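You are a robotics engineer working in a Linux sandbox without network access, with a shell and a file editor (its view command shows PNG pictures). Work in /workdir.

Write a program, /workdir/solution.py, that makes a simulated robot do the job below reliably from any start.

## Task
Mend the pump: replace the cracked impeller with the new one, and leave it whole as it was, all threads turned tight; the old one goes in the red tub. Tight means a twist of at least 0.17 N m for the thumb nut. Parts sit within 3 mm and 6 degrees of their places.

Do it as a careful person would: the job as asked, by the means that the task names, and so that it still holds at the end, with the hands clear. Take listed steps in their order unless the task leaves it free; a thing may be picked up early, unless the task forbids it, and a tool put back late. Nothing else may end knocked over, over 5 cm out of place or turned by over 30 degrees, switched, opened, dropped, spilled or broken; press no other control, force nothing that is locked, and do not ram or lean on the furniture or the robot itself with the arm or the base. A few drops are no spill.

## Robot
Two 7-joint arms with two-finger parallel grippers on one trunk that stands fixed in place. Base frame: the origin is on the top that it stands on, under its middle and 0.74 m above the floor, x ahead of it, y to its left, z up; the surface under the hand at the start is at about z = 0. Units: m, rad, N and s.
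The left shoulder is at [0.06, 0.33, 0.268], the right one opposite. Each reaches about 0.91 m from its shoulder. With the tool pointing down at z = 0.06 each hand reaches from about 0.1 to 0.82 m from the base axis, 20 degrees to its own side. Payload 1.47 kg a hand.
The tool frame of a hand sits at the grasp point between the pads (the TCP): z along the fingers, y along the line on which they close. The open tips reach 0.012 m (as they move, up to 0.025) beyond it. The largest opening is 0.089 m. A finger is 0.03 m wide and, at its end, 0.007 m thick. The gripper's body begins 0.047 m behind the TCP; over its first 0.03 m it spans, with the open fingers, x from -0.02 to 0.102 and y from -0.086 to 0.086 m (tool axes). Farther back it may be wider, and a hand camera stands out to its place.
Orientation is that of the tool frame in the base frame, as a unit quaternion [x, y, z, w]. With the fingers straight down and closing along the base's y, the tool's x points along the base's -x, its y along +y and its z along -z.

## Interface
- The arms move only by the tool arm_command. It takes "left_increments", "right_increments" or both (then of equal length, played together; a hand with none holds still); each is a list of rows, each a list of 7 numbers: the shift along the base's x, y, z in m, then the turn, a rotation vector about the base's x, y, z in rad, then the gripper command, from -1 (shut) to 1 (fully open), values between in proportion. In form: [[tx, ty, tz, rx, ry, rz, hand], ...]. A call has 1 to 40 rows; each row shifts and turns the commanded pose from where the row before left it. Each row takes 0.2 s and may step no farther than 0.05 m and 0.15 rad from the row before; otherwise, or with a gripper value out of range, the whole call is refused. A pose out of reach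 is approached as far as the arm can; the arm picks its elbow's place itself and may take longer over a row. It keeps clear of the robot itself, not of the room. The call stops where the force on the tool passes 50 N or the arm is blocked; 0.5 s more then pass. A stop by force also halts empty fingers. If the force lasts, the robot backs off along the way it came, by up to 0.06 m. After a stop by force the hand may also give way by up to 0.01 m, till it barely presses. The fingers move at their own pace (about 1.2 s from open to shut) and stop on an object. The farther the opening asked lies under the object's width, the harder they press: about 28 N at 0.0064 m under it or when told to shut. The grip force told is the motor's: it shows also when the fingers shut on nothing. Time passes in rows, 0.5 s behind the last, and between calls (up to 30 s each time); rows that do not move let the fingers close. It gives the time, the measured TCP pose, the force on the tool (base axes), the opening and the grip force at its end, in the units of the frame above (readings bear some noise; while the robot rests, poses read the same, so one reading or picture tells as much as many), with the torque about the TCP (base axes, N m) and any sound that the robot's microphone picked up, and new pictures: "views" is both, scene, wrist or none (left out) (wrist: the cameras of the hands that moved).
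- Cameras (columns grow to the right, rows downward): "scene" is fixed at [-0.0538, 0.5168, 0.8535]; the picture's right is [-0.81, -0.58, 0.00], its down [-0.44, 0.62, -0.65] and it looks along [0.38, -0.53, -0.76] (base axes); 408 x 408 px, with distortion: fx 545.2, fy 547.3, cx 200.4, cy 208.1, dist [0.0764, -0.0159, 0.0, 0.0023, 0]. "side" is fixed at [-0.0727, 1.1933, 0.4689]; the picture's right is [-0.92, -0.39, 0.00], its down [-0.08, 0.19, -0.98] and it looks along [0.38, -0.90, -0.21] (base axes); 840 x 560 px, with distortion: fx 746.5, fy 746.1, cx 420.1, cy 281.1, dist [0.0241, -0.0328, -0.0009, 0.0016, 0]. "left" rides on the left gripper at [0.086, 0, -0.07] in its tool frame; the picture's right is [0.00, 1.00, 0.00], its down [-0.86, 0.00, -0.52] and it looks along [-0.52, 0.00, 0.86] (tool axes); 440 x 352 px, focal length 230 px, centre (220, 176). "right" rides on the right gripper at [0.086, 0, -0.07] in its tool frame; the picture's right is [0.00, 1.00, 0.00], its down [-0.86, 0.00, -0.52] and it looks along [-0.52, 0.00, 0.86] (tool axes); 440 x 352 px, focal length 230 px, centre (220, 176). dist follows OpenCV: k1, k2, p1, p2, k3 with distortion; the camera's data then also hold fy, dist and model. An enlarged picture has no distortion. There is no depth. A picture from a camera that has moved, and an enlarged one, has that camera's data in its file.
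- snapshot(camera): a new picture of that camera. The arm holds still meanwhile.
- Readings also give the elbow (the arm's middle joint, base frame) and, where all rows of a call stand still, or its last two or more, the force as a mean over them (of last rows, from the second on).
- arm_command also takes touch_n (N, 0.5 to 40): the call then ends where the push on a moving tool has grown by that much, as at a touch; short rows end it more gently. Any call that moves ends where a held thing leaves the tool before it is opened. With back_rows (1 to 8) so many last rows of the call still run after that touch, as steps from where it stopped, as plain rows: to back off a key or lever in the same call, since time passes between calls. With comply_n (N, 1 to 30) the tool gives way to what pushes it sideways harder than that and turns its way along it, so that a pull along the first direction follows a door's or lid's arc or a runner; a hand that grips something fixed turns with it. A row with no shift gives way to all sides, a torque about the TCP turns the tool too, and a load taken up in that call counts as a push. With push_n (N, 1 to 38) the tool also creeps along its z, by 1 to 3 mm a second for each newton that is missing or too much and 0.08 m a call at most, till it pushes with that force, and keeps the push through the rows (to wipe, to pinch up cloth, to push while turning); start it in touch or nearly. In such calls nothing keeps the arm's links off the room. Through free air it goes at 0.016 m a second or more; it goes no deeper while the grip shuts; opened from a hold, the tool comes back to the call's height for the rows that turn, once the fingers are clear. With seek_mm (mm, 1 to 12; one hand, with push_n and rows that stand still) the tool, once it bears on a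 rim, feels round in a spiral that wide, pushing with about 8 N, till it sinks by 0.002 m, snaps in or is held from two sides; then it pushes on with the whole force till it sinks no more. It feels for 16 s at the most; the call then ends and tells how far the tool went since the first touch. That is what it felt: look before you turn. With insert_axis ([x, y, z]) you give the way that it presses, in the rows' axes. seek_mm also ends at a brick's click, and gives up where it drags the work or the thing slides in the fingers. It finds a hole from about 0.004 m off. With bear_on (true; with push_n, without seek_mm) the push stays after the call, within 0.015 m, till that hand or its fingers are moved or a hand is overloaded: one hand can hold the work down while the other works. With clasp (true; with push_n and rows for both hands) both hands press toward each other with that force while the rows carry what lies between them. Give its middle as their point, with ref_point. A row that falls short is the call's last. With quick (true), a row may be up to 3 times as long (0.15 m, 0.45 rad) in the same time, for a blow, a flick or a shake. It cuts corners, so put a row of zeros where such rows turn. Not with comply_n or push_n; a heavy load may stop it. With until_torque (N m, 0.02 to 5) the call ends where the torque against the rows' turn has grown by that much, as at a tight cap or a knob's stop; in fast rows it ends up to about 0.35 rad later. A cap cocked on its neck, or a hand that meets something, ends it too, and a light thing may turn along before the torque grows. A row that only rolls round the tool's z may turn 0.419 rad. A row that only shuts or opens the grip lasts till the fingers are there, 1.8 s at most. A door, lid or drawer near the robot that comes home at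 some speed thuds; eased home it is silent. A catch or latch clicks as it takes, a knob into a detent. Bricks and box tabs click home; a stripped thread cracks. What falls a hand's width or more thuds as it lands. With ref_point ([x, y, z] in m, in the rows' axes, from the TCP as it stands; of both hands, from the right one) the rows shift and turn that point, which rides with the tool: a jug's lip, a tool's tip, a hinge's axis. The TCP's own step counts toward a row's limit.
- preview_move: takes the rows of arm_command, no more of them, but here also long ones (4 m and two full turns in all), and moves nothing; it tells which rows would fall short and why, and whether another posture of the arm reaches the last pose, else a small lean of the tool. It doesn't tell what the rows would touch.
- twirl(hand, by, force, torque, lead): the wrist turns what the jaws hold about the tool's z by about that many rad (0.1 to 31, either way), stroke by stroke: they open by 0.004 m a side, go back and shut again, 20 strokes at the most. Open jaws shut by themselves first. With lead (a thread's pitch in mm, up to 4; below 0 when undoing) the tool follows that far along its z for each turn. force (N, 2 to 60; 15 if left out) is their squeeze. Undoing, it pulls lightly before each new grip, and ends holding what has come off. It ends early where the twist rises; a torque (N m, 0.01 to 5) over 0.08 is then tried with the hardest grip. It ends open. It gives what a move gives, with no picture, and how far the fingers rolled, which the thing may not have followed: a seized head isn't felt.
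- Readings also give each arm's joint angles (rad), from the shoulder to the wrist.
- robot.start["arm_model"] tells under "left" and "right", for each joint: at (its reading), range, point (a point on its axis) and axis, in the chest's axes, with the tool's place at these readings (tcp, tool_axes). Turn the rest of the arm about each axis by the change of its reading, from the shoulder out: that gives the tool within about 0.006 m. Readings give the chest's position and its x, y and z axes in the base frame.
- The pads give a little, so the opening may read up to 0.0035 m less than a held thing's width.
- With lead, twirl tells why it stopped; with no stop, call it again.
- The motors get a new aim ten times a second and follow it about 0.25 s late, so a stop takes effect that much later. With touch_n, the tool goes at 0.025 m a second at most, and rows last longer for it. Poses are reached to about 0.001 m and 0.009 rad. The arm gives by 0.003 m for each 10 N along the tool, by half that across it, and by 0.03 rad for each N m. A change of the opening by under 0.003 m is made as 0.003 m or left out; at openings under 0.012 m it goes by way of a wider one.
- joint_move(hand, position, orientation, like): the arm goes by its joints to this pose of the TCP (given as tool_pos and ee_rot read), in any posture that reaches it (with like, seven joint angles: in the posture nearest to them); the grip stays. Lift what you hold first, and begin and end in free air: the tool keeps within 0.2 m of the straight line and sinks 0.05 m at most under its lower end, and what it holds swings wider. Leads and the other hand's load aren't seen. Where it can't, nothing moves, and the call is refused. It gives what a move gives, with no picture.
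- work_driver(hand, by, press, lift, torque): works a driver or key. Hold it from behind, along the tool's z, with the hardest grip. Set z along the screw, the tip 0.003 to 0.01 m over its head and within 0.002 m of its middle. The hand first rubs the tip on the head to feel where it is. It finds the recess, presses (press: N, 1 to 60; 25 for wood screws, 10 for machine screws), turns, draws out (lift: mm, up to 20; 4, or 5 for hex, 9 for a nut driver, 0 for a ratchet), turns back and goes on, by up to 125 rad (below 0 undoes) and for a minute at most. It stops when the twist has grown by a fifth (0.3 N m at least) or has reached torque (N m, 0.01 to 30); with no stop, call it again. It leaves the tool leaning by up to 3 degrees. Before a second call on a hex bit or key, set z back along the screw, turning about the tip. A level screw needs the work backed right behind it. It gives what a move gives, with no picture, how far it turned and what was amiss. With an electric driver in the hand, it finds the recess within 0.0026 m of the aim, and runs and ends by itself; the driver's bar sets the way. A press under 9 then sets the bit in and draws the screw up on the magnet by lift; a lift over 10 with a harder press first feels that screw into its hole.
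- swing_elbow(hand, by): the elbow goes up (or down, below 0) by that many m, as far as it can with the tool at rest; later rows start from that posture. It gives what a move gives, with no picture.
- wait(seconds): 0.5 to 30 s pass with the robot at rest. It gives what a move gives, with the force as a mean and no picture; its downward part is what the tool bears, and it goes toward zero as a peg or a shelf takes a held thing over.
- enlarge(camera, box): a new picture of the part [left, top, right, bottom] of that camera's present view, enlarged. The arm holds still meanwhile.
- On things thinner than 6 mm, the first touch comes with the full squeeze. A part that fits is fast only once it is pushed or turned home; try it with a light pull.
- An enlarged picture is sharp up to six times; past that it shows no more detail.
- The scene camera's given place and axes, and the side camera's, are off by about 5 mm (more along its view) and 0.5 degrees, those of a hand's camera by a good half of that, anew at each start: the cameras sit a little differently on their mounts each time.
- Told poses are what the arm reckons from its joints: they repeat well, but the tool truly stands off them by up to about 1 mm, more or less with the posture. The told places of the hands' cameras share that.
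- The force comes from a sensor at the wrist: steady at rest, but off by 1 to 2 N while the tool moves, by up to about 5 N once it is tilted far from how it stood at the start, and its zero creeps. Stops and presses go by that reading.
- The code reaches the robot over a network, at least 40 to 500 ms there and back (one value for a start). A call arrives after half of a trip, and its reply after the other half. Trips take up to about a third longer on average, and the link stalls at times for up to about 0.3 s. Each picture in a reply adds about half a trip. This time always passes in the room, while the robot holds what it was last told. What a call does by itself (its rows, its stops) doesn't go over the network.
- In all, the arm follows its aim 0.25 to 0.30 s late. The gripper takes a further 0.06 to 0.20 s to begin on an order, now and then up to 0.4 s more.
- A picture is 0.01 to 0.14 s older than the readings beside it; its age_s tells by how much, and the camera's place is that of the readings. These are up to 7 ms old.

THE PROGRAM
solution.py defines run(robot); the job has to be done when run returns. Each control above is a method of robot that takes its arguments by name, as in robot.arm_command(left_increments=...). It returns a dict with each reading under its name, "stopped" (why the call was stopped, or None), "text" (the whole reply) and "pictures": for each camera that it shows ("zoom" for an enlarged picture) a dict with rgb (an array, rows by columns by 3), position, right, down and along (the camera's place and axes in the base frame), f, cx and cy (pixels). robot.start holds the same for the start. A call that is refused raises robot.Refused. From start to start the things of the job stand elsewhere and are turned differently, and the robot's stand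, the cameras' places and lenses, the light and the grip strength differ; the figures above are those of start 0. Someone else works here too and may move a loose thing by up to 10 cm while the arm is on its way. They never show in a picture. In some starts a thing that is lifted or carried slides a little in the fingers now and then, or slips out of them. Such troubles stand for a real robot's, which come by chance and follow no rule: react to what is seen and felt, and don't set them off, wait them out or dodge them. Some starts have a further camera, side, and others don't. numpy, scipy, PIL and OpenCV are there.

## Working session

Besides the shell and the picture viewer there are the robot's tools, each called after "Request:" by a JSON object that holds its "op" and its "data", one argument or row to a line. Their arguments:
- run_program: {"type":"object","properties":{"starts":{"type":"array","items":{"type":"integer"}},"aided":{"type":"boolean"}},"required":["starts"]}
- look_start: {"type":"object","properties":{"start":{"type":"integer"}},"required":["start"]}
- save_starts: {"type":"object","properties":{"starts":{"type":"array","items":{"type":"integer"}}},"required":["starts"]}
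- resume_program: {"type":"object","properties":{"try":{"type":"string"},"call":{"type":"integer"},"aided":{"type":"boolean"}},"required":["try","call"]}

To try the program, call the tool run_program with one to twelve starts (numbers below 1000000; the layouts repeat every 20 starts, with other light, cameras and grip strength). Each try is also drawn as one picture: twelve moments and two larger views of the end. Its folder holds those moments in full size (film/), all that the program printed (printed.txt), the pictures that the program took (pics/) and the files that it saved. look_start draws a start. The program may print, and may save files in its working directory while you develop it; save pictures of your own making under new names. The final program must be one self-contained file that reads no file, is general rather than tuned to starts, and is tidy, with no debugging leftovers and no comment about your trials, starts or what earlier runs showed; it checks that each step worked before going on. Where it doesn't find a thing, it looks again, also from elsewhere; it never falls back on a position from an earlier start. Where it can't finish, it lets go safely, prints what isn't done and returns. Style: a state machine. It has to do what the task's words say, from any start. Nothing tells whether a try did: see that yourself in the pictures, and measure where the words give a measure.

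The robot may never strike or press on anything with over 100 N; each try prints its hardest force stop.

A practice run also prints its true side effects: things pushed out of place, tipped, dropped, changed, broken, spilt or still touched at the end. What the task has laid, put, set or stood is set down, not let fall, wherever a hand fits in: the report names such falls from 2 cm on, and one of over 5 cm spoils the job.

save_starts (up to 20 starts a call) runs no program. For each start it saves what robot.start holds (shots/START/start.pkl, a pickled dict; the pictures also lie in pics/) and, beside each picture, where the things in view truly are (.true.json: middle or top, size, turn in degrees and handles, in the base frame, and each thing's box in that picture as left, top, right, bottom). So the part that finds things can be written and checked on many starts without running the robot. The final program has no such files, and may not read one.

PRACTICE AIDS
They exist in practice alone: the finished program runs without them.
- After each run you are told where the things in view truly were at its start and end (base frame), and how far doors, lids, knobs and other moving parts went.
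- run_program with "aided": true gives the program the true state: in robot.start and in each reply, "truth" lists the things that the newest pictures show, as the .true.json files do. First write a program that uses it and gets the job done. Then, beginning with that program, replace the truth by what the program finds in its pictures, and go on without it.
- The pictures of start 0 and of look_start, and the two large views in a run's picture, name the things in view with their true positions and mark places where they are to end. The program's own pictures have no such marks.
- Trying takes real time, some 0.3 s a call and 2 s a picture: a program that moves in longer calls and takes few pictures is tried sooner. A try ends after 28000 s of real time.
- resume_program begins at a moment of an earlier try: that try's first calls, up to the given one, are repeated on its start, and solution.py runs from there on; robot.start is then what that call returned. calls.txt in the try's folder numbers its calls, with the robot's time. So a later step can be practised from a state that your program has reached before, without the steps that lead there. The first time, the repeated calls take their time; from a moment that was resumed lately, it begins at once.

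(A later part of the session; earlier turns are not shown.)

```bash
cd /workdir && wc -l prog.py && sed -n 1,420p prog.py
```

```text
1267 prog.py
"""Mend the pump: swap its cracked impeller for the new one.

The right hand does the work while the left stands aside. Things are found by
colour in the hand camera and measured by fitting their edges. The place of a
part is the middle of its top face. Units are m, rad and N, in the base frame.
"""
import enum
import itertools

import cv2
import numpy as np
from scipy.optimize import least_squares
from scipy.spatial.transform import Rotation

MM = 0.001
TURN = 2 * np.pi
UP = np.array([0.0, 0.0, 1.0])

FULL_OPENING = 0.089
WRIST_LIMIT = 2.85
TRAVEL_HEIGHT = 0.205
SURVEY_HEIGHT = 0.42
HOVER = 0.04
OPEN_SPACE = (0.30, -0.05, 0.0)

STUD_CIRCLE = 0.052
PITCH = 0.8 * MM
NUT_LOOSE_RISE = 6 * MM
NUT_PLAY = 0.2 * MM
SNUG_TORQUE = 0.08
TORQUE_ROUNDS = (SNUG_TORQUE, 0.16, 0.25, 0.25)
LEAST_TORQUE = 0.20

TUB_SIZE = (0.13, 0.11)
TUB_RIM = 0.035
TUB_FLOOR = 0.004
LEAFLET_WIDTH = 0.42

GOOD_FIT = 0.25
TROUBLES_ALLOWED = 5

SURVEY_POSES = [(0.19, 0.10, 0.0), (0.19, -0.14, 0.0), (0.36, 0.10, -1.57), (0.36, -0.10, -3.1),
                (0.30, -0.30, -1.57), (0.33, 0.18, 0.0), (0.20, 0.0, -3.1), (0.33, 0.10, -4.5)]

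# Colour classes: ranges of log(red / green) and log(blue / green), relative to the table.
COLOURS = {
    'table': ((-0.14, 0.14), (-0.22, 0.09)),
    'pale': ((-0.13, 0.06), (0.06, 0.32)),
    'brass': ((-0.08, 0.45), (-4.0, -0.45)),
    'brown': ((0.10, 0.50), (-1.20, -0.28)),
    'red': ((0.70, 4.0), (-0.60, 0.40)),
    'blue': ((-4.0, -0.40), (0.40, 4.0)),
}


class Trouble(Exception):
    """A step did not work out; the job takes stock and goes on."""


class Hopeless(Exception):
    """The job cannot be finished."""


def unit(vectors):
    return vectors / np.linalg.norm(vectors, axis=-1, keepdims=True)


def heading(angle):
    """The level unit vector at this angle about z."""
    return np.stack([np.cos(angle), np.sin(angle), np.zeros_like(angle)], axis=-1)


def spin(angle):
    return Rotation.from_rotvec([0.0, 0.0, angle])


def wrap(angle, period=TURN):
    return (angle + period / 2) % period - period / 2


def at_height(point, z):
    return np.array([point[0], point[1], z])


def apart(a, b):
    """The level distance between points."""
    return np.linalg.norm(np.asarray(a)[..., :2] - np.asarray(b)[..., :2], axis=-1)


def level_grid(half, step):
    ticks = np.arange(-round(half / step), round(half / step) + 1) * step
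    return np.array([(x, y, 0.0) for x in ticks for y in ticks])


def circle(centre, radius, first=0.0, last=TURN, count=72):
    """Points and tangents of a level arc."""
    angles = first + (np.arange(count) + 0.5) * (last - first) / count
    return centre + radius * heading(angles), heading(angles + TURN / 4)


def line(start, end, count=16):
    """Points and tangents of a straight edge."""
    return np.linspace(start, end, count), np.tile(unit(end - start), (count, 1))


def joined(edges):
    points, tangents = zip(*edges)
    return np.vstack(points), np.vstack(tangents)


# ---------------------------------------------------------------------- parts

NUDGES = [np.zeros(3)] + [size * MM * heading(quarter * TURN / 4)
                          for size in (0.7, 1.4) for quarter in (0, 2, 1, 3)]


class Kind:
    """A sort of part: a turned profile (radius, height over its top, in mm) and how to handle it."""

    CELL = 0.05 * MM

    def __init__(self, profile, radius, width, opening, tcp_above, seat, entry,
                 marks=None, period=None):
        self.profile = np.array(profile, float) * MM
        self.height = -self.profile[:, 1].min()
        self.radius = radius        # of its footprint
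        self.width = width          # where it is gripped
        self.opening = opening      # of the fingers on their way round it
        self.tcp_above = tcp_above  # height of the TCP over its top in the grip
        self.seat = seat            # height of its top in the whole pump
        self.entry = entry          # height of its top where it first meets the pump
        self.marks = marks          # edges that show how it is turned
        self.period = period        # the turn after which it looks the same
        cells = np.round(np.abs(self.profile) / self.CELL + [0, 1]).astype(np.int32)
        solid = np.zeros(cells.max(axis=0)[::-1] + 3, np.uint8)
        cv2.fillPoly(solid, [cells], 1)
        self.solid = cv2.erode(solid, np.ones((3, 3), np.uint8))

    def contains(self, points):
        row = np.clip(1 - points[..., 2] / self.CELL, 0, self.solid.shape[0] - 1)
        column = np.minimum(apart(points, np.zeros(2)) / self.CELL, self.solid.shape[1] - 1)
        return self.solid[np.round(row).astype(int), np.round(column).astype(int)] > 0

    def top_edges(self, eye):
        """The edges round the top face that can be seen from the eye, in the part's frame."""
        points, tangents = joined(circle(z * UP, r) for r, z in self.profile if z > -2 * MM)
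        ranges = np.geomspace(0.2 * MM, 0.04, 40)[:, None]
        hidden = self.contains(points[:, None] + ranges * unit(eye - points)[:, None]).any(axis=1)
        return points[~hidden], tangents[~hidden]


def ear_marks():
    edges = []
    for angle in np.arange(3) * TURN / 3:
        centre = STUD_CIRCLE * heading(angle) - 38 * MM * UP
        edges += [circle(centre, 3.4 * MM, count=24),
                  circle(centre, 11.2 * MM, angle - 1.7, angle + 1.7, 32)]
    return joined(edges)


def vane_marks():
    edges = []
    for angle, side in itertools.product(np.arange(4) * TURN / 4, (-1, 1)):
        flank = side * 1.2 * MM * heading(angle + TURN / 4) - 24 * MM * UP
        edges.append(line(flank + 9 * MM * heading(angle), flank + 22 * MM * heading(angle)))
    return joined(edges)


NUT = Kind([(3.35, -18), (8, -18), (8, -13), (12.5, -13), (12.5, -0.6), (11.85, 0), (4.0, 0),
            (3.35, -0.7)],
           radius=0.013, width=0.0245, opening=0.032, tcp_above=0.012, seat=0.119, entry=0.135)
COVER = Kind([(11.95, -46), (35, -46), (35, -40), (21, -40), (21, -27), (15, -27), (15, -0.6),
              (14.35, 0), (12.55, 0), (11.95, -0.6)],
             radius=0.064, width=0.030, opening=0.046, tcp_above=0.003, seat=0.139, entry=0.163,
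             marks=ear_marks(), period=TURN / 3)
PLATE = Kind([(12, -25), (26, -25), (26, -20), (34, -20), (34, -16), (17, -16), (17, -0.7),
              (16.4, 0), (12.6, 0), (12, -0.6)],
             radius=0.034, width=0.034, opening=0.046, tcp_above=0.013, seat=0.109, entry=0.117)
IMPELLER = Kind([(3.45, -36), (23, -36), (23, -33), (8, -33), (8, -0.6), (7.35, 0), (4.1, 0),
                 (3.45, -0.6)],
                radius=0.023, width=0.016, opening=0.030, tcp_above=0.010, seat=0.106, entry=0.127,
                marks=vane_marks(), period=TURN / 4)


class Where(enum.Enum):
    SEATED = 'in the pump'
    HELD = 'in the hand'
    ASIDE = 'on the table'
    ASTRAY = 'astray'
    IN_TUB = 'in the tub'


class Part:
    def __init__(self, name, kind, colour, where):
        self.name, self.kind, self.colour, self.where = name, kind, colour, where
        self.place = None     # where it was last known to be
        self.turn = 0.0       # how it was turned there
        self.seat = None      # its place in the pump
        self.seat_turn = 0.0
        self.seat_yaw = 0.0   # the hand's yaw when the seat was measured
        self.in_hand = None   # its place in the tool frame while it is held
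        self.run_down = False
        self.tight = False


# ------------------------------------------------------------------- pictures

class View:
    """A picture of a hand camera, with the error of the camera's mount taken out."""

    def __init__(self, picture, told_eye, told_axes, mount):
        self.rgb = np.asarray(picture['rgb'], np.float32)
        self.f = picture['f']
        self.centre = np.array([picture['cx'], picture['cy']]) - 0.5
        self.told_eye, self.told_axes = told_eye, told_axes
        self.fields = {}
        self.remount(mount)

    def remount(self, mount):
        self.eye = self.told_eye + self.told_axes @ mount[:3]
        self.axes = self.told_axes @ Rotation.from_rotvec(mount[3:]).as_matrix()

    def pixels(self, points):
        local = (np.asarray(points) - self.eye) @ self.axes
        return self.centre + self.f * local[..., :2] / np.maximum(local[..., 2:], 1e-3)

    def on_level(self, pixels, z):
        """Where the rays of these pixels meet the level plane at height z."""
        slope = (np.asarray(pixels, float) - self.centre) / self.f
        rays = np.concatenate([slope, np.ones_like(slope[..., :1])], axis=-1) @ self.axes.T
        return self.eye + rays * (z - self.eye[2]) / np.minimum(rays[..., 2:], -1e-3)

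    def pixel_size(self, point):
        return (point - self.eye) @ self.axes[:, 2] / self.f

    def sample(self, image, points):
        """The image's values at a two-dimensional array of points; zero outside the picture."""
        return cv2.remap(image, self.pixels(points).astype(np.float32), None, cv2.INTER_LINEAR)

    def chroma(self):
        """Per pixel: log(red / green), log(blue / green) and log(green)."""
        red, green, blue = np.log(cv2.GaussianBlur(self.rgb, (0, 0), 0.7) + 4).transpose(2, 0, 1)
        return np.dstack([red - green, blue - green, green])

    def table_colour(self):
        return np.median(self.chroma()[:int(0.6 * len(self.rgb))].reshape(-1, 3), axis=0)

    def mask(self, colour, table):
        def within(name):
            (a0, a1), (b0, b1) = COLOURS[name]
            return ((a0 < chroma[..., 0]) & (chroma[..., 0] < a1)
                    & (b0 < chroma[..., 1]) & (chroma[..., 1] < b1))

        chroma = self.chroma() - table
        lit = chroma[..., 2] > (-0.9 if colour in ('pale', 'table') else -2.2)
        if colour == 'pale':
            bare = (within('table') & lit).astype(np.float32)
            weight = cv2.blur(bare, (91, 91)) + 0.02
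            for channel in (0, 1):
                chroma[..., channel] -= cv2.blur(chroma[..., channel] * bare, (91, 91)) / weight
        return (within(colour) & lit).astype(np.uint8)

    def blobs(self, mask, z):
        """The patches of a mask, largest first: (middle at height z, area, pixels)."""
        kernel = np.ones((3, 3), np.uint8)
        mask = cv2.morphologyEx(cv2.morphologyEx(mask, cv2.MORPH_CLOSE, kernel), cv2.MORPH_OPEN, kernel)
        count, labels, stats, middles = cv2.connectedComponentsWithStats(mask)
        found = []
        for label in range(1, count):
            middle = self.on_level(middles[label], z)
            area = stats[label, cv2.CC_STAT_AREA] * self.pixel_size(middle) ** 2
            if area > 5e-5 and apart(middle, self.eye) < 0.8:
                found.append((middle, area, np.argwhere(labels == label)[:, ::-1]))
        return sorted(found, key=lambda blob: -blob[1])

    def edge_field(self, sigma):
        """Per pixel: the strength of the edge there and its direction, as a doubled angle."""
        sigma = max(0.7, round(float(sigma), 1))
        if sigma not in self.fields:
            smooth = cv2.GaussianBlur(self.rgb, (0, 0), sigma)
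            du = cv2.Sobel(smooth, cv2.CV_32F, 1, 0) * sigma / 8
            dv = cv2.Sobel(smooth, cv2.CV_32F, 0, 1) * sigma / 8
            size = np.sqrt((du * du + dv * dv).sum(axis=2)) + 1e-3
            field = np.dstack([(dv * dv - du * du).sum(axis=2), -2 * (du * dv).sum(axis=2)])
            self.fields[sigma] = (field / (size * (size + 8))[..., None]).astype(np.float32)
        return self.fields[sigma]

    def match(self, points, tangents, shifts, blur):
        """How well the edges lie on edges of the picture (1 at best), for each of the shifts."""
        du, dv = unit(self.pixels(points + 1e-4 * tangents) - self.pixels(points)).T
        field = self.edge_field(blur / self.pixel_size(points.mean(axis=0)))
        seen = self.sample(field, points + shifts[:, None])
        return (seen * np.column_stack([du * du - dv * dv, 2 * du * dv])).sum(axis=2).mean(axis=1)

    def fit_top(self, kind, guess, search):
        """The place of an upright part near the guess, and how well it fits."""
        place = np.array(guess, float)
        for half, step, blur in ((search, 0.5 * MM, 0.45 * MM), (0.6 * MM, 0.1 * MM, 0.2 * MM)):
            points, tangents = kind.top_edges(self.eye - place)
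            shifts = level_grid(half, step)
            scores = self.match(points + place, tangents, shifts, blur)
            place += shifts[scores.argmax()]
        return place, scores.max()

    def fit_on_axis(self, kind, guess, search):
        """The place of an upright part that is straight above or below the guess; None if there is none."""
        place, score = self.fit_top(kind, guess, search)
        ray = place - self.eye
        top = self.eye + ray * ((guess - self.eye)[:2] @ ray[:2]) / (ray[:2] @ ray[:2])
        return top if score > GOOD_FIT and apart(top, guess) < 1.5 * MM else None

    def fit_marks(self, kind, place, turn):
        """The place and the turn (the one nearest to `turn`) that a part's marks show."""
        points, tangents = kind.marks
        for span, half, blur in ((kind.period / 2, 1.0 * MM, 0.7 * MM), (0.03, 1.0 * MM, 0.3 * MM)):
            shifts = level_grid(half, half / 5 if span < 0.1 else half)
            turns = turn + np.linspace(-span, span, 21 if span < 0.1 else 91)
            scores = np.array([self.match(spin(t).apply(points) + place, spin(t).apply(tangents),
                                          shifts, blur) for t in turns])
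            best_turn, best_shift = np.unravel_index(scores.argmax(), scores.shape)
            place, turn = place + shifts[best_shift], turns[best_turn]
        return place, turn, scores.max()


def pump_features(x, y, turn):
    """The tops of the three nuts and of the cover, for a pump at this place."""
    nuts = np.array([x, y, NUT.seat]) + STUD_CIRCLE * heading(turn + np.arange(3) * TURN / 3)
    return np.vstack([nuts, [x, y, COVER.seat]])


def find_pump(view, table):
    """The pump's (x, y, turn), from three brass nuts in a triangle round something blue."""
    brass = [middle for middle, area, _ in view.blobs(view.mask('brass', table), NUT.seat - 5 * MM)
             if 1e-4 < area < 1.2e-3]
    blue = view.mask('blue', table).astype(np.float32)
    for trio in map(np.array, itertools.combinations(brass[:12], 3)):
        if np.abs(apart(trio, np.roll(trio, 1, axis=0)) - STUD_CIRCLE * np.sqrt(3)).max() > 9 * MM:
            continue
        middle = trio.mean(axis=0)
        if view.sample(blue, circle(at_height(middle, 0.1), 0.028)[0][None]).mean() > 0.6:
            arms = (trio - middle) @ [1, 1j, 0]
            return np.array([middle[0], middle[1], np.angle((arms ** 3).sum()) / 3])
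    return None


def fit_mount(sightings, mount, pump):
    """Adjust the camera's mount and the pump's place to sightings (view, feature, pixel)."""
    def misfits(unknown):
        features = pump_features(*unknown[6:])
        errors = [unknown[:3] / (3 * MM), unknown[3:6] / 0.005]
        for view, index, pixel in sightings:
            view.remount(unknown[:6])
            errors.append((view.on_level(pixel, features[index, 2]) - features[index])[:2] / (0.2 * MM))
        return np.concatenate(errors)

    solution = least_squares(misfits, np.r_[mount, pump], loss='soft_l1', x_scale=MM).x
    return solution[:6], solution[6:], np.median(np.abs(misfits(solution)[6:])) * 0.2 * MM


def find_leaflet_foot(view, table):
    """The two ends of the line on which the leaflet stands, as far as it is seen."""
    mask = view.mask('pale', table)
    mask[int(0.8 * len(mask)):] = 0
    for middle, area, pixels in view.blobs(mask, 0.0):
        if area > 0.008 and middle[0] > 0.3:
            points = view.on_level(pixels, 0.0)
            strips = np.round(points[:, 1] / (8 * MM))
            rim = np.array([points[strips == strip][points[strips == strip, 0].argmin()]
                            for strip in np.unique(strips)])
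            best = np.zeros(len(rim), bool)
            for angle in np.arange(-0.8, 0.8, 0.015):
                depth = rim @ heading(angle)
                on_line = np.abs(depth - depth[:, None]) < 3.5 * MM
                best = max(best, on_line[on_line.sum(axis=1).argmax()], key=np.sum)
            if best.sum() >= 12:
                return rim[best]
    return None


# ------------------------------------------------------------------ workspace

def hand_balls(opening):
    """Balls (x, y, z, radius in the tool frame) that cover the hand."""
    half = opening / 2
    balls = [(-0.04, 0, -0.10, 0.02), (0, 0, -0.16, 0.045), (0, 0, -0.22, 0.05),
             (0.086, 0, -0.07, 0.024), (0.055, 0, -0.10, 0.016)]
    for side in (-1, 1):
        balls += [(-0.008, side * (half + 0.004), 0.017, 0.008), (0.008, side * (half + 0.004), 0.017, 0.008),
                  (0, side * (half + 0.004), -0.012, 0.016), (0, side * (half + 0.02), -0.06, 0.021),
                  (0, side * 0.02, -0.11, 0.04)]
    return np.array(balls)


def attitude(yaw, lean=0.0):
    """The tool pointing down, leant about its closing line and turned about the vertical."""
    return spin(yaw) * Rotation.from_rotvec([0.0, np.pi + lean, 0.0])


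def gaps(points, posts):
    """The distance from each point to the nearest post (x, y, radius, top)."""
    level = apart(points[..., None, :], posts) - posts[:, 2]
    over = points[..., None, 2] - posts[:, 3]
    outside = np.hypot(np.maximum(level, 0), np.maximum(over, 0))
    return (outside + np.minimum(np.maximum(level, over), 0)).min(axis=-1)


def hand_gap(posts, tcp, yaw, opening, lean=0.0):
    balls = hand_balls(opening)
    return (gaps(tcp + attitude(yaw, lean).apply(balls[:, :3]), posts) - balls[:, 3]).min()


class Bench:
    """What stands on the table, as upright posts, and where the table is bare."""

    CELL = 0.005

    def __init__(self, shoulders):
        self.robot_posts = [(0, 0, 0.055, 0.1), (0.05, 0, 0.036, 0.103), (-0.01, 0, 0.03, 1.0)]
        self.robot_posts += [(x, y, 0.072, 0.5) for x, y in shoulders]
        self.pump = None
```

```bash
cd /workdir && sed -n 420,850p prog.py
```

```text
        self.pump = None
        self.tub = None
        self.leaflet_foot = np.zeros((0, 3))
        self.spoilt_spots = []
        x, y = np.meshgrid(np.arange(0.0, 0.7, self.CELL), np.arange(-0.6, 0.6, self.CELL), indexing='ij')
        self.cells = np.dstack([x, y, np.zeros_like(x)])
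        self.bare = np.zeros(x.shape, bool)

    def note_table(self, view, table):
        self.bare |= view.sample(view.mask('table', table), self.cells) > 0
        foot = find_leaflet_foot(view, table)
        if foot is not None:
            self.leaflet_foot = np.vstack([self.leaflet_foot, foot])

    def leaflet_posts(self):
        if not len(self.leaflet_foot):
            return []
        slope, offset = np.polyfit(self.leaflet_foot[:, 1], self.leaflet_foot[:, 0], 1)
        along, back = unit(np.array([slope, 1.0])), unit(np.array([1.0, -slope]))
        seen = (self.leaflet_foot[:, :2] - [offset, 0]) @ along
        unseen = max(LEAFLET_WIDTH - np.ptp(seen), 0.01)
        return [(*([offset, 0] + run * along + (0.45 * z + 0.01) * back), 0.016, z + 0.015)
                for run in np.arange(seen.min() - unseen, seen.max() + unseen, 0.02)
                for z in np.arange(0.0, 0.27, 0.028)]

    def pump_posts(self):
        if self.pump is None:
            return []
        x, y, _ = self.pump
        return ([(x, y, 0.10, 0.008), (x, y, 0.078, 0.087), (x, y, 0.036, 0.105), (x, y, 0.021, 0.14)]
                + [(*nut[:2], 0.013, NUT.seat) for nut in pump_features(*self.pump)[:3]])

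    def tub_posts(self):
        if self.tub is None:
            return []
        middle, turn = self.tub
        corners = np.array([(1, 1, 0), (-1, 1, 0), (-1, -1, 0), (1, -1, 0)]) * [*TUB_SIZE, 0] / 2
        corners = middle + spin(turn).apply(corners)
        return [(x, y, 0.006, TUB_RIM) for a, b in zip(corners, np.roll(corners, 1, axis=0))
                for x, y, _ in np.linspace(a, b, 12)]

    def in_tub(self, point, margin):
        middle, turn = self.tub
        return bool(np.all(np.abs(spin(-turn).apply(point - middle)[:2]) < np.array(TUB_SIZE) / 2 - margin))

    def posts(self, parts=(), pump=True):
        posts = self.robot_posts + self.leaflet_posts() + self.tub_posts() + self.spoilt_spots
        posts += [(*part.place[:2], part.kind.radius, part.place[2]) for part in parts]
        return np.array(posts + (self.pump_posts() if pump else []))

    def room(self, posts):
        """For each cell, how far the table is bare and free around it."""
        bare = cv2.morphologyEx(self.bare.astype(np.uint8), cv2.MORPH_CLOSE, np.ones((2, 2), np.uint8))
        for x, y, radius, _ in posts:
            bare[apart(self.cells, (x, y)) < radius] = 0
        return cv2.distanceTransform(np.pad(bare, 1), cv2.DIST_L2, 5)[1:-1, 1:-1] * self.CELL


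# ------------------------------------------------------------------------ arm

class Arm:
    """One arm. Its aim is the commanded (x, y, z, yaw, lean)."""

    def __init__(self, robot, side):
        self.robot, self.side = robot, side
        self.reply = robot.start
        self.shoulder = (np.array(robot.start['arm_model'][side]['point'][0])
                         + robot.start['chest position'])[:2]
        self.aim = np.r_[self.tcp, 0.0, 0.0]
        self.opening = FULL_OPENING
        self.load = None
        self.mount = np.zeros(6)
        self.lens = robot.start['pictures'][side]
        self.lens_place = self.to_tool(self.lens['position'])
        self.lens_axes = self.rotation.inv().apply([self.lens[axis] for axis in ('right', 'down', 'along')])

    def reading(self, name):
        return np.array(self.reply[f'{self.side}_{name}'])

    @property
    def tcp(self):
        return self.reading('tool_pos')

    @property
    def rotation(self):
        return Rotation.from_quat(self.reading('ee_rot'))

    @property
    def yaw(self):
        x, y, _ = self.rotation.apply([0, 1, 0])
        return self.aim[3] + wrap(np.arctan2(-x, y) - self.aim[3])

    def to_tool(self, point):
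        return self.rotation.inv().apply(point - self.tcp)

    def from_tool(self, point):
        return self.tcp + self.rotation.apply(point)

    def yaw_range(self, point, margin=0.0):
        """The least and the greatest yaw that the wrist allows with the hand over this point."""
        def bearing(p):
            return np.arctan2(p[1] - self.shoulder[1], p[0] - self.shoulder[0])

        sense = -np.sign(self.shoulder[1])
        middle = self.yaw + sense * self.reading('joint angles')[6] + bearing(point) - bearing(self.tcp)
        return middle - WRIST_LIMIT + margin, middle + WRIST_LIMIT - margin

    def take_posture(self, point, joints):
        self.reply = self.robot.joint_move(hand=self.side, position=list(point),
                                           orientation=attitude(0.0).as_quat().tolist(), like=joints)
        self.aim = np.r_[point, 0.0, 0.0]
        if np.linalg.norm(self.tcp - point) > 0.02:
            raise Trouble(f'the {self.side} arm did not reach its posture')

    def move(self, point=None, yaw=None, lean=None, opening=None, step=0.04, roll=0.41, rest=0, **guard):
        """Set the fingers, go straight to a pose and rest some rows; True if the guard ended it."""
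        start, goal = self.aim.copy(), self.aim.copy()
        for index, value in ((slice(3), point), (3, yaw), (4, lean)):
            if value is not None:
                goal[index] = value
        way = goal - start
        rolling = np.abs(way[[0, 1, 2, 4]]).max() < 5e-5 and goal[4] == 0
        count = int(np.ceil(max(np.linalg.norm(way[:3]) / step,
                                np.hypot(*way[3:]) / (roll if rolling else 0.14)) - 1e-3))
        poses = [np.r_[pose[:3].round(4), pose[3:].round(3)] for pose in np.linspace(start, goal, count + 1)]
        rows = [[*(b - a)[:3], *(attitude(*b[3:]) * attitude(*a[3:]).inv()).as_rotvec()]
                for a, b in itertools.pairwise(poses)] + [[0.0] * 6] * rest
        if opening is not None and opening != self.opening:
            self.opening = opening
            rows.insert(0, [0.0] * 6)
        stopped = self.play(rows, guard)
        self.aim = poses[-1]
        if stopped and 'the measured one' in stopped + self.reply['text']:
            self.aim[:4] = np.r_[self.tcp, self.yaw_near(start[3], goal[3])]
        elif stopped:
            weights = np.array([1, 1, 1, 0.01, 0]) * way
            got = np.r_[self.tcp, self.yaw_near(start[3], goal[3]), 0] - start
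            self.aim = start + way * np.clip(got @ weights / max(way @ weights, 1e-12), 0, 1)
        if self.load and self.reading('opening') < self.load.kind.width - 6 * MM:
            raise Trouble(f'the {self.load.name} is not in the hand')
        if stopped and (not guard or 'left the tool' in stopped):
            raise Trouble(f'the arm was stopped: {stopped}')
        if np.linalg.norm(self.tcp - self.aim[:3]) > 0.012:
            self.aim[:4] = np.r_[self.tcp, self.yaw]
            raise Trouble('the arm fell short of its aim')
        return bool(stopped)

    def yaw_near(self, first, last):
        middle = (first + last) / 2
        return middle + wrap(self.yaw - middle)

    def play(self, rows, guard):
        grip = min(2 * self.opening / FULL_OPENING - 1, 1.0)
        for first in range(0, len(rows), 40):
            chunk = [[round(float(value), 5) for value in (*row, grip)] for row in rows[first:first + 40]]
            self.reply = self.robot.arm_command(**{f'{self.side}_increments': chunk}, **guard)
            if self.reply['stopped']:
                return self.reply['stopped']
        return None

    def move_to_height(self, z, **options):
        return self.move(at_height(self.aim, z), **options)

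    def feel_down(self, z, force=4, step=2 * MM):
        """Go down to this height at most; True at a touch."""
        return self.move_to_height(z, step=step, touch_n=force)

    def settle(self, point, yaw=None, tolerance=0.4 * MM):
        """Go to a pose, and correct the aim until the hand is read to be there."""
        self.move(point, yaw)
        yaw = self.aim[3]
        for _ in range(3):
            if abs(self.yaw - yaw) > 0.012:
                self.aim[3] = self.yaw
            elif apart(self.tcp, point) < tolerance and abs(self.tcp[2] - point[2]) < 1 * MM:
                return
            self.aim[:3] += 0.7 * (self.tcp - point)
            self.move(point, yaw)

    def rest(self, seconds=0.5):
        self.reply = self.robot.wait(seconds=seconds)

    def view(self, picture):
        """A picture of this hand's camera, placed by the arm's own readings."""
        return View(picture, self.from_tool(self.lens_place), self.rotation.apply(self.lens_axes).T, self.mount)

    def snapshot(self):
        self.rest()
        return self.view(self.robot.snapshot(camera=self.side)['pictures'][self.side])

    def close_up(self, point, half):
        """An enlarged picture that reaches `half` to each side of the point."""
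        self.rest()
        whole = self.view(self.lens)
        size = np.array(whole.rgb.shape[1::-1])
        span = size * np.clip(2 * half / whole.pixel_size(point) / size[1], 1 / 6, 1)
        corner = np.clip(whole.pixels(point) - span / 2, 0, size - span)
        box = [int(round(edge)) for edge in (*corner, *(corner + span))]
        return self.view(self.robot.enlarge(camera=self.side, box=box)['pictures']['zoom'])


# -------------------------------------------------------------- state machine

class State(enum.Enum):
    SURVEY = enum.auto()
    MEASURE_PUMP = enum.auto()
    CHOOSE = enum.auto()
    UNSCREW = enum.auto()
    LIFT_OUT = enum.auto()
    SET_ASIDE = enum.auto()
    DISCARD = enum.auto()
    PICK_UP = enum.auto()
    FIT = enum.auto()
    RUN_DOWN = enum.auto()
    TIGHTEN = enum.auto()
    FINAL_CHECK = enum.auto()
    RECOVER = enum.auto()
    DONE = enum.auto()


class Job:
    """Each state has a method of its name, which returns the next state."""

    def __init__(self, robot):
        self.robot = robot
        self.arm, self.other = Arm(robot, 'right'), Arm(robot, 'left')
        self.bench = Bench([self.arm.shoulder, self.other.shoulder])
        self.nuts = [Part(f'thumb nut {n}', NUT, 'brass', Where.SEATED) for n in (1, 2, 3)]
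        self.cover = Part('cover', COVER, 'blue', Where.SEATED)
        self.plate = Part('inlet plate', PLATE, 'pale', Where.SEATED)
        self.old = Part('cracked impeller', IMPELLER, 'brown', Where.SEATED)
        self.new = Part('new impeller', IMPELLER, 'pale', Where.ASIDE)
        self.parts = self.nuts + [self.cover, self.plate, self.old, self.new]
        self.part = None
        self.grip_turn = 0.0
        self.table = None
        self.measured = False
        self.troubles = 0

    def run(self, state=State.SURVEY):
        try:
            while state is not State.DONE:
                try:
                    state = getattr(self, state.name.lower())()
                except (Trouble, self.robot.Refused) as trouble:
                    print(f'{state.name}: {trouble}')
                    self.count_trouble()
                    state = State.RECOVER
        except Hopeless as reason:
            return self.give_up(reason)
        print('The pump is mended and the cracked impeller is in the tub.')

    def count_trouble(self):
        self.troubles += 1
        if self.troubles > TROUBLES_ALLOWED:
            raise Hopeless('too many steps went wrong')

    # ---- states

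    def survey(self):
        """Stand the left arm aside and find the pump, the tub, the new impeller and free room."""
        self.other.take_posture((0.30, 0.50, SURVEY_HEIGHT), [0.9, -1.0, -0.7, 1.9, -0.6, 2.0, -2.9])
        self.arm.take_posture((0.30, 0.0, SURVEY_HEIGHT), [0.9, -0.1, 0.0, 1.6, 0.0, 1.6, -2.2])
        views = []
        for x, y, yaw in SURVEY_POSES:
            views.append(self.look_from(np.array([x, y, SURVEY_HEIGHT]), yaw))
            if self.table is None:
                self.table = views[0].table_colour()
            if len(views) <= 2:
                self.bench.note_table(views[-1], self.table)
            if self.bench.pump is None:
                self.bench.pump = find_pump(views[-1], self.table)
            if len(views) < 2 or self.bench.pump is None:
                continue
            for view in views:
                self.note_tub(view)
                for place in self.candidates(view, self.new)[:1]:
                    self.new.place = place
            if self.bench.tub is not None and self.new.place is not None:
                return State.MEASURE_PUMP
        raise Hopeless('the pump, the tub or the new impeller was not found')

    def measure_pump(self):
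        """Look at the nuts and the spout from all round: that places the pump and the camera."""
        arm, pump = self.arm, self.bench.pump
        middle = at_height(pump, NUT.seat)
        least, most = self.roll_range(at_height(pump, 0.185), FULL_OPENING)
        self.travel(at_height(pump, 0.24), most)
        views = []
        for yaw, z in zip(np.linspace(most, max(least, most - 0.75 * TURN), 4), (0.24, 0.185, 0.185, 0.21)):
            arm.move(yaw=yaw)
            arm.move_to_height(z)
            views.append(arm.close_up(middle, 0.065))
        for search in (12 * MM, 3 * MM):
            sightings = []
            for view, (index, guess) in itertools.product(views, enumerate(pump_features(*pump))):
                place, score = view.fit_top(NUT if index < 3 else COVER, guess, search)
                if score > GOOD_FIT:
                    sightings.append((view, index, view.pixels(place)))
            if len(sightings) < 9:
                raise Trouble('the pump is not where it seemed to be')
            mount, pump, misfit = fit_mount(sightings, arm.mount, pump)
        if misfit > 0.6 * MM:
            raise Trouble('the views of the pump do not agree')
        arm.mount, self.bench.pump, self.measured = mount, pump, True
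        for part, seat in zip(self.nuts + [self.cover], pump_features(*pump)):
            part.place, part.seat = seat, seat
        for part in (self.plate, self.old, self.new):
            part.seat = at_height(pump, part.kind.seat)
        self.plate.place, self.old.place = self.plate.seat, self.old.seat
        self.cover.turn = self.cover.seat_turn = pump[2]
        return State.CHOOSE

    def choose(self):
        """Decide from the places of the parts what comes next."""
        if not self.measured:
            return State.SURVEY
        if self.arm.load:
            self.part = self.arm.load
            if self.part is self.old:
                return State.DISCARD
            return State.FIT if self.part is self.next_to_fit() else State.SET_ASIDE
        for self.part in self.parts:
            if self.part.where is Where.ASTRAY:
                return State.PICK_UP
        if self.old.where is not Where.IN_TUB:
            for self.part in self.nuts + [self.cover, self.plate, self.old]:
                if self.part.where is Where.SEATED:
                    return State.UNSCREW if self.part.kind is NUT else State.LIFT_OUT
            return State.PICK_UP
        for self.part in self.nuts:
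            if self.part.where is Where.SEATED and not self.part.run_down:
                return State.RUN_DOWN
        self.part = self.next_to_fit()
        if self.part:
            return State.PICK_UP
        return State.FINAL_CHECK if all(nut.tight for nut in self.nuts) else State.TIGHTEN

    def unscrew(self):
        """Turn a nut off in strokes, until a light pull finds it free."""
        arm, nut = self.arm, self.part
        self.reach_round_seated(nut)
        least, most = self.roll_range(arm.tcp, NUT.opening)
        nut.run_down = nut.tight = False
        turned = 0.0
        while turned < 12 * TURN:
            arm.move(yaw=least, opening=NUT.opening)
            arm.settle(nut.place + NUT.tcp_above * UP, tolerance=0.6 * MM)
            slack = self.weigh()
            arm.move(yaw=most, opening=0.0)
            self.check_grip(nut)
            turned += most - least
            rise = min(PITCH * turned / TURN, NUT_LOOSE_RISE)
            nut.place = nut.seat + rise * UP
            if turned > 5.5 * TURN:
                z = arm.aim[2]
                arm.move_to_height(z + 4 * MM, rest=2)
                if slack - arm.reading('mean force')[2] < 3.0:
                    self.take_hold(nut, NUT.tcp_above * UP)
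                    return self.draw_off(nut)
                arm.move_to_height(z)
        raise Trouble(f'the {nut.name} does not come off')

    def lift_out(self):
        """Take the cover, the inlet plate or an impeller off the pump."""
        part = self.part
        self.reach_round_seated(part)
        if part is self.old:
            self.new.seat, self.new.seat_turn, self.new.seat_yaw = part.seat, part.turn, part.seat_yaw
        self.grasp(part)
        if part is self.cover and self.plate.where is Where.SEATED:
            self.free_from_plate()
        return self.draw_off(part)

    def set_aside(self):
        """Stand the held part on a free piece of the table."""
        part = self.part
        spot, yaw = self.free_spot(part)
        self.travel(at_height(spot, TRAVEL_HEIGHT), yaw)
        if not self.lower_onto(part, 0.0):
            self.bench.spoilt_spots.append((spot[0], spot[1], part.kind.radius + 0.02, 0.05))
            raise Trouble(f'something is in the way under the {part.name}')
        self.let_go(part, Where.ASIDE)
        return State.CHOOSE

    def discard(self):
        """Stand the cracked impeller in the tub."""
        self.find_tub()
        spot = at_height(self.bench.tub[0], TUB_FLOOR + IMPELLER.height + IMPELLER.tcp_above)
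        self.travel(at_height(spot, TRAVEL_HEIGHT), self.best_yaw(spot, IMPELLER.opening, self.arm.yaw))
        if not self.lower_onto(self.old, TUB_FLOOR):
            raise Trouble('the cracked impeller met something above the floor of the tub')
        self.let_go(self.old, Where.IN_TUB)
        self.check_tub()
        return State.CHOOSE

    def pick_up(self):
        """Find a loose part, wherever it is by now, and take it."""
        arm, part = self.arm, self.part
        self.search(part)
        self.reach_round(part)
        self.grasp(part)
        arm.move_to_height(arm.aim[2] + HOVER)
        return State.CHOOSE

    def fit(self):
        """Put the held part on its stud, its shaft or its seat."""
        arm, part, kind = self.arm, self.part, self.part.kind
        yaw = self.fitting_yaw(part)
        self.travel(at_height(part.seat, TRAVEL_HEIGHT), yaw)
        arm.move_to_height(kind.entry + kind.tcp_above + 0.016)
        home = part.seat[2] + (NUT_LOOSE_RISE if kind is NUT else 0.0)
        for nudge in NUDGES:
            if not self.measure_in_hand(part):
                return self.take_anew(part, 'has shifted too far in the fingers')
            if part is self.cover:
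                yaw = arm.yaw + wrap(part.seat_turn - self.measure_turn(part), kind.period)
            offset = attitude(yaw).apply(part.in_hand)
            arm.settle(at_height(part.seat, kind.entry + 7 * MM) + nudge - offset, yaw)
            waiting = arm.aim[2]
            touched = arm.feel_down(home - offset[2] - 4 * MM, force=5)
            if self.measure_in_hand(part) and touched and arm.from_tool(part.in_hand)[2] < home + 2 * MM:
                break
            arm.move_to_height(waiting, step=0.01)
        else:
            return self.take_anew(part, 'does not go on')
        arm.load = None
        arm.move(opening=kind.opening)
        part.where, part.place = Where.SEATED, at_height(part.seat, home)
        if kind is not NUT:
            self.check_seated(part)
```

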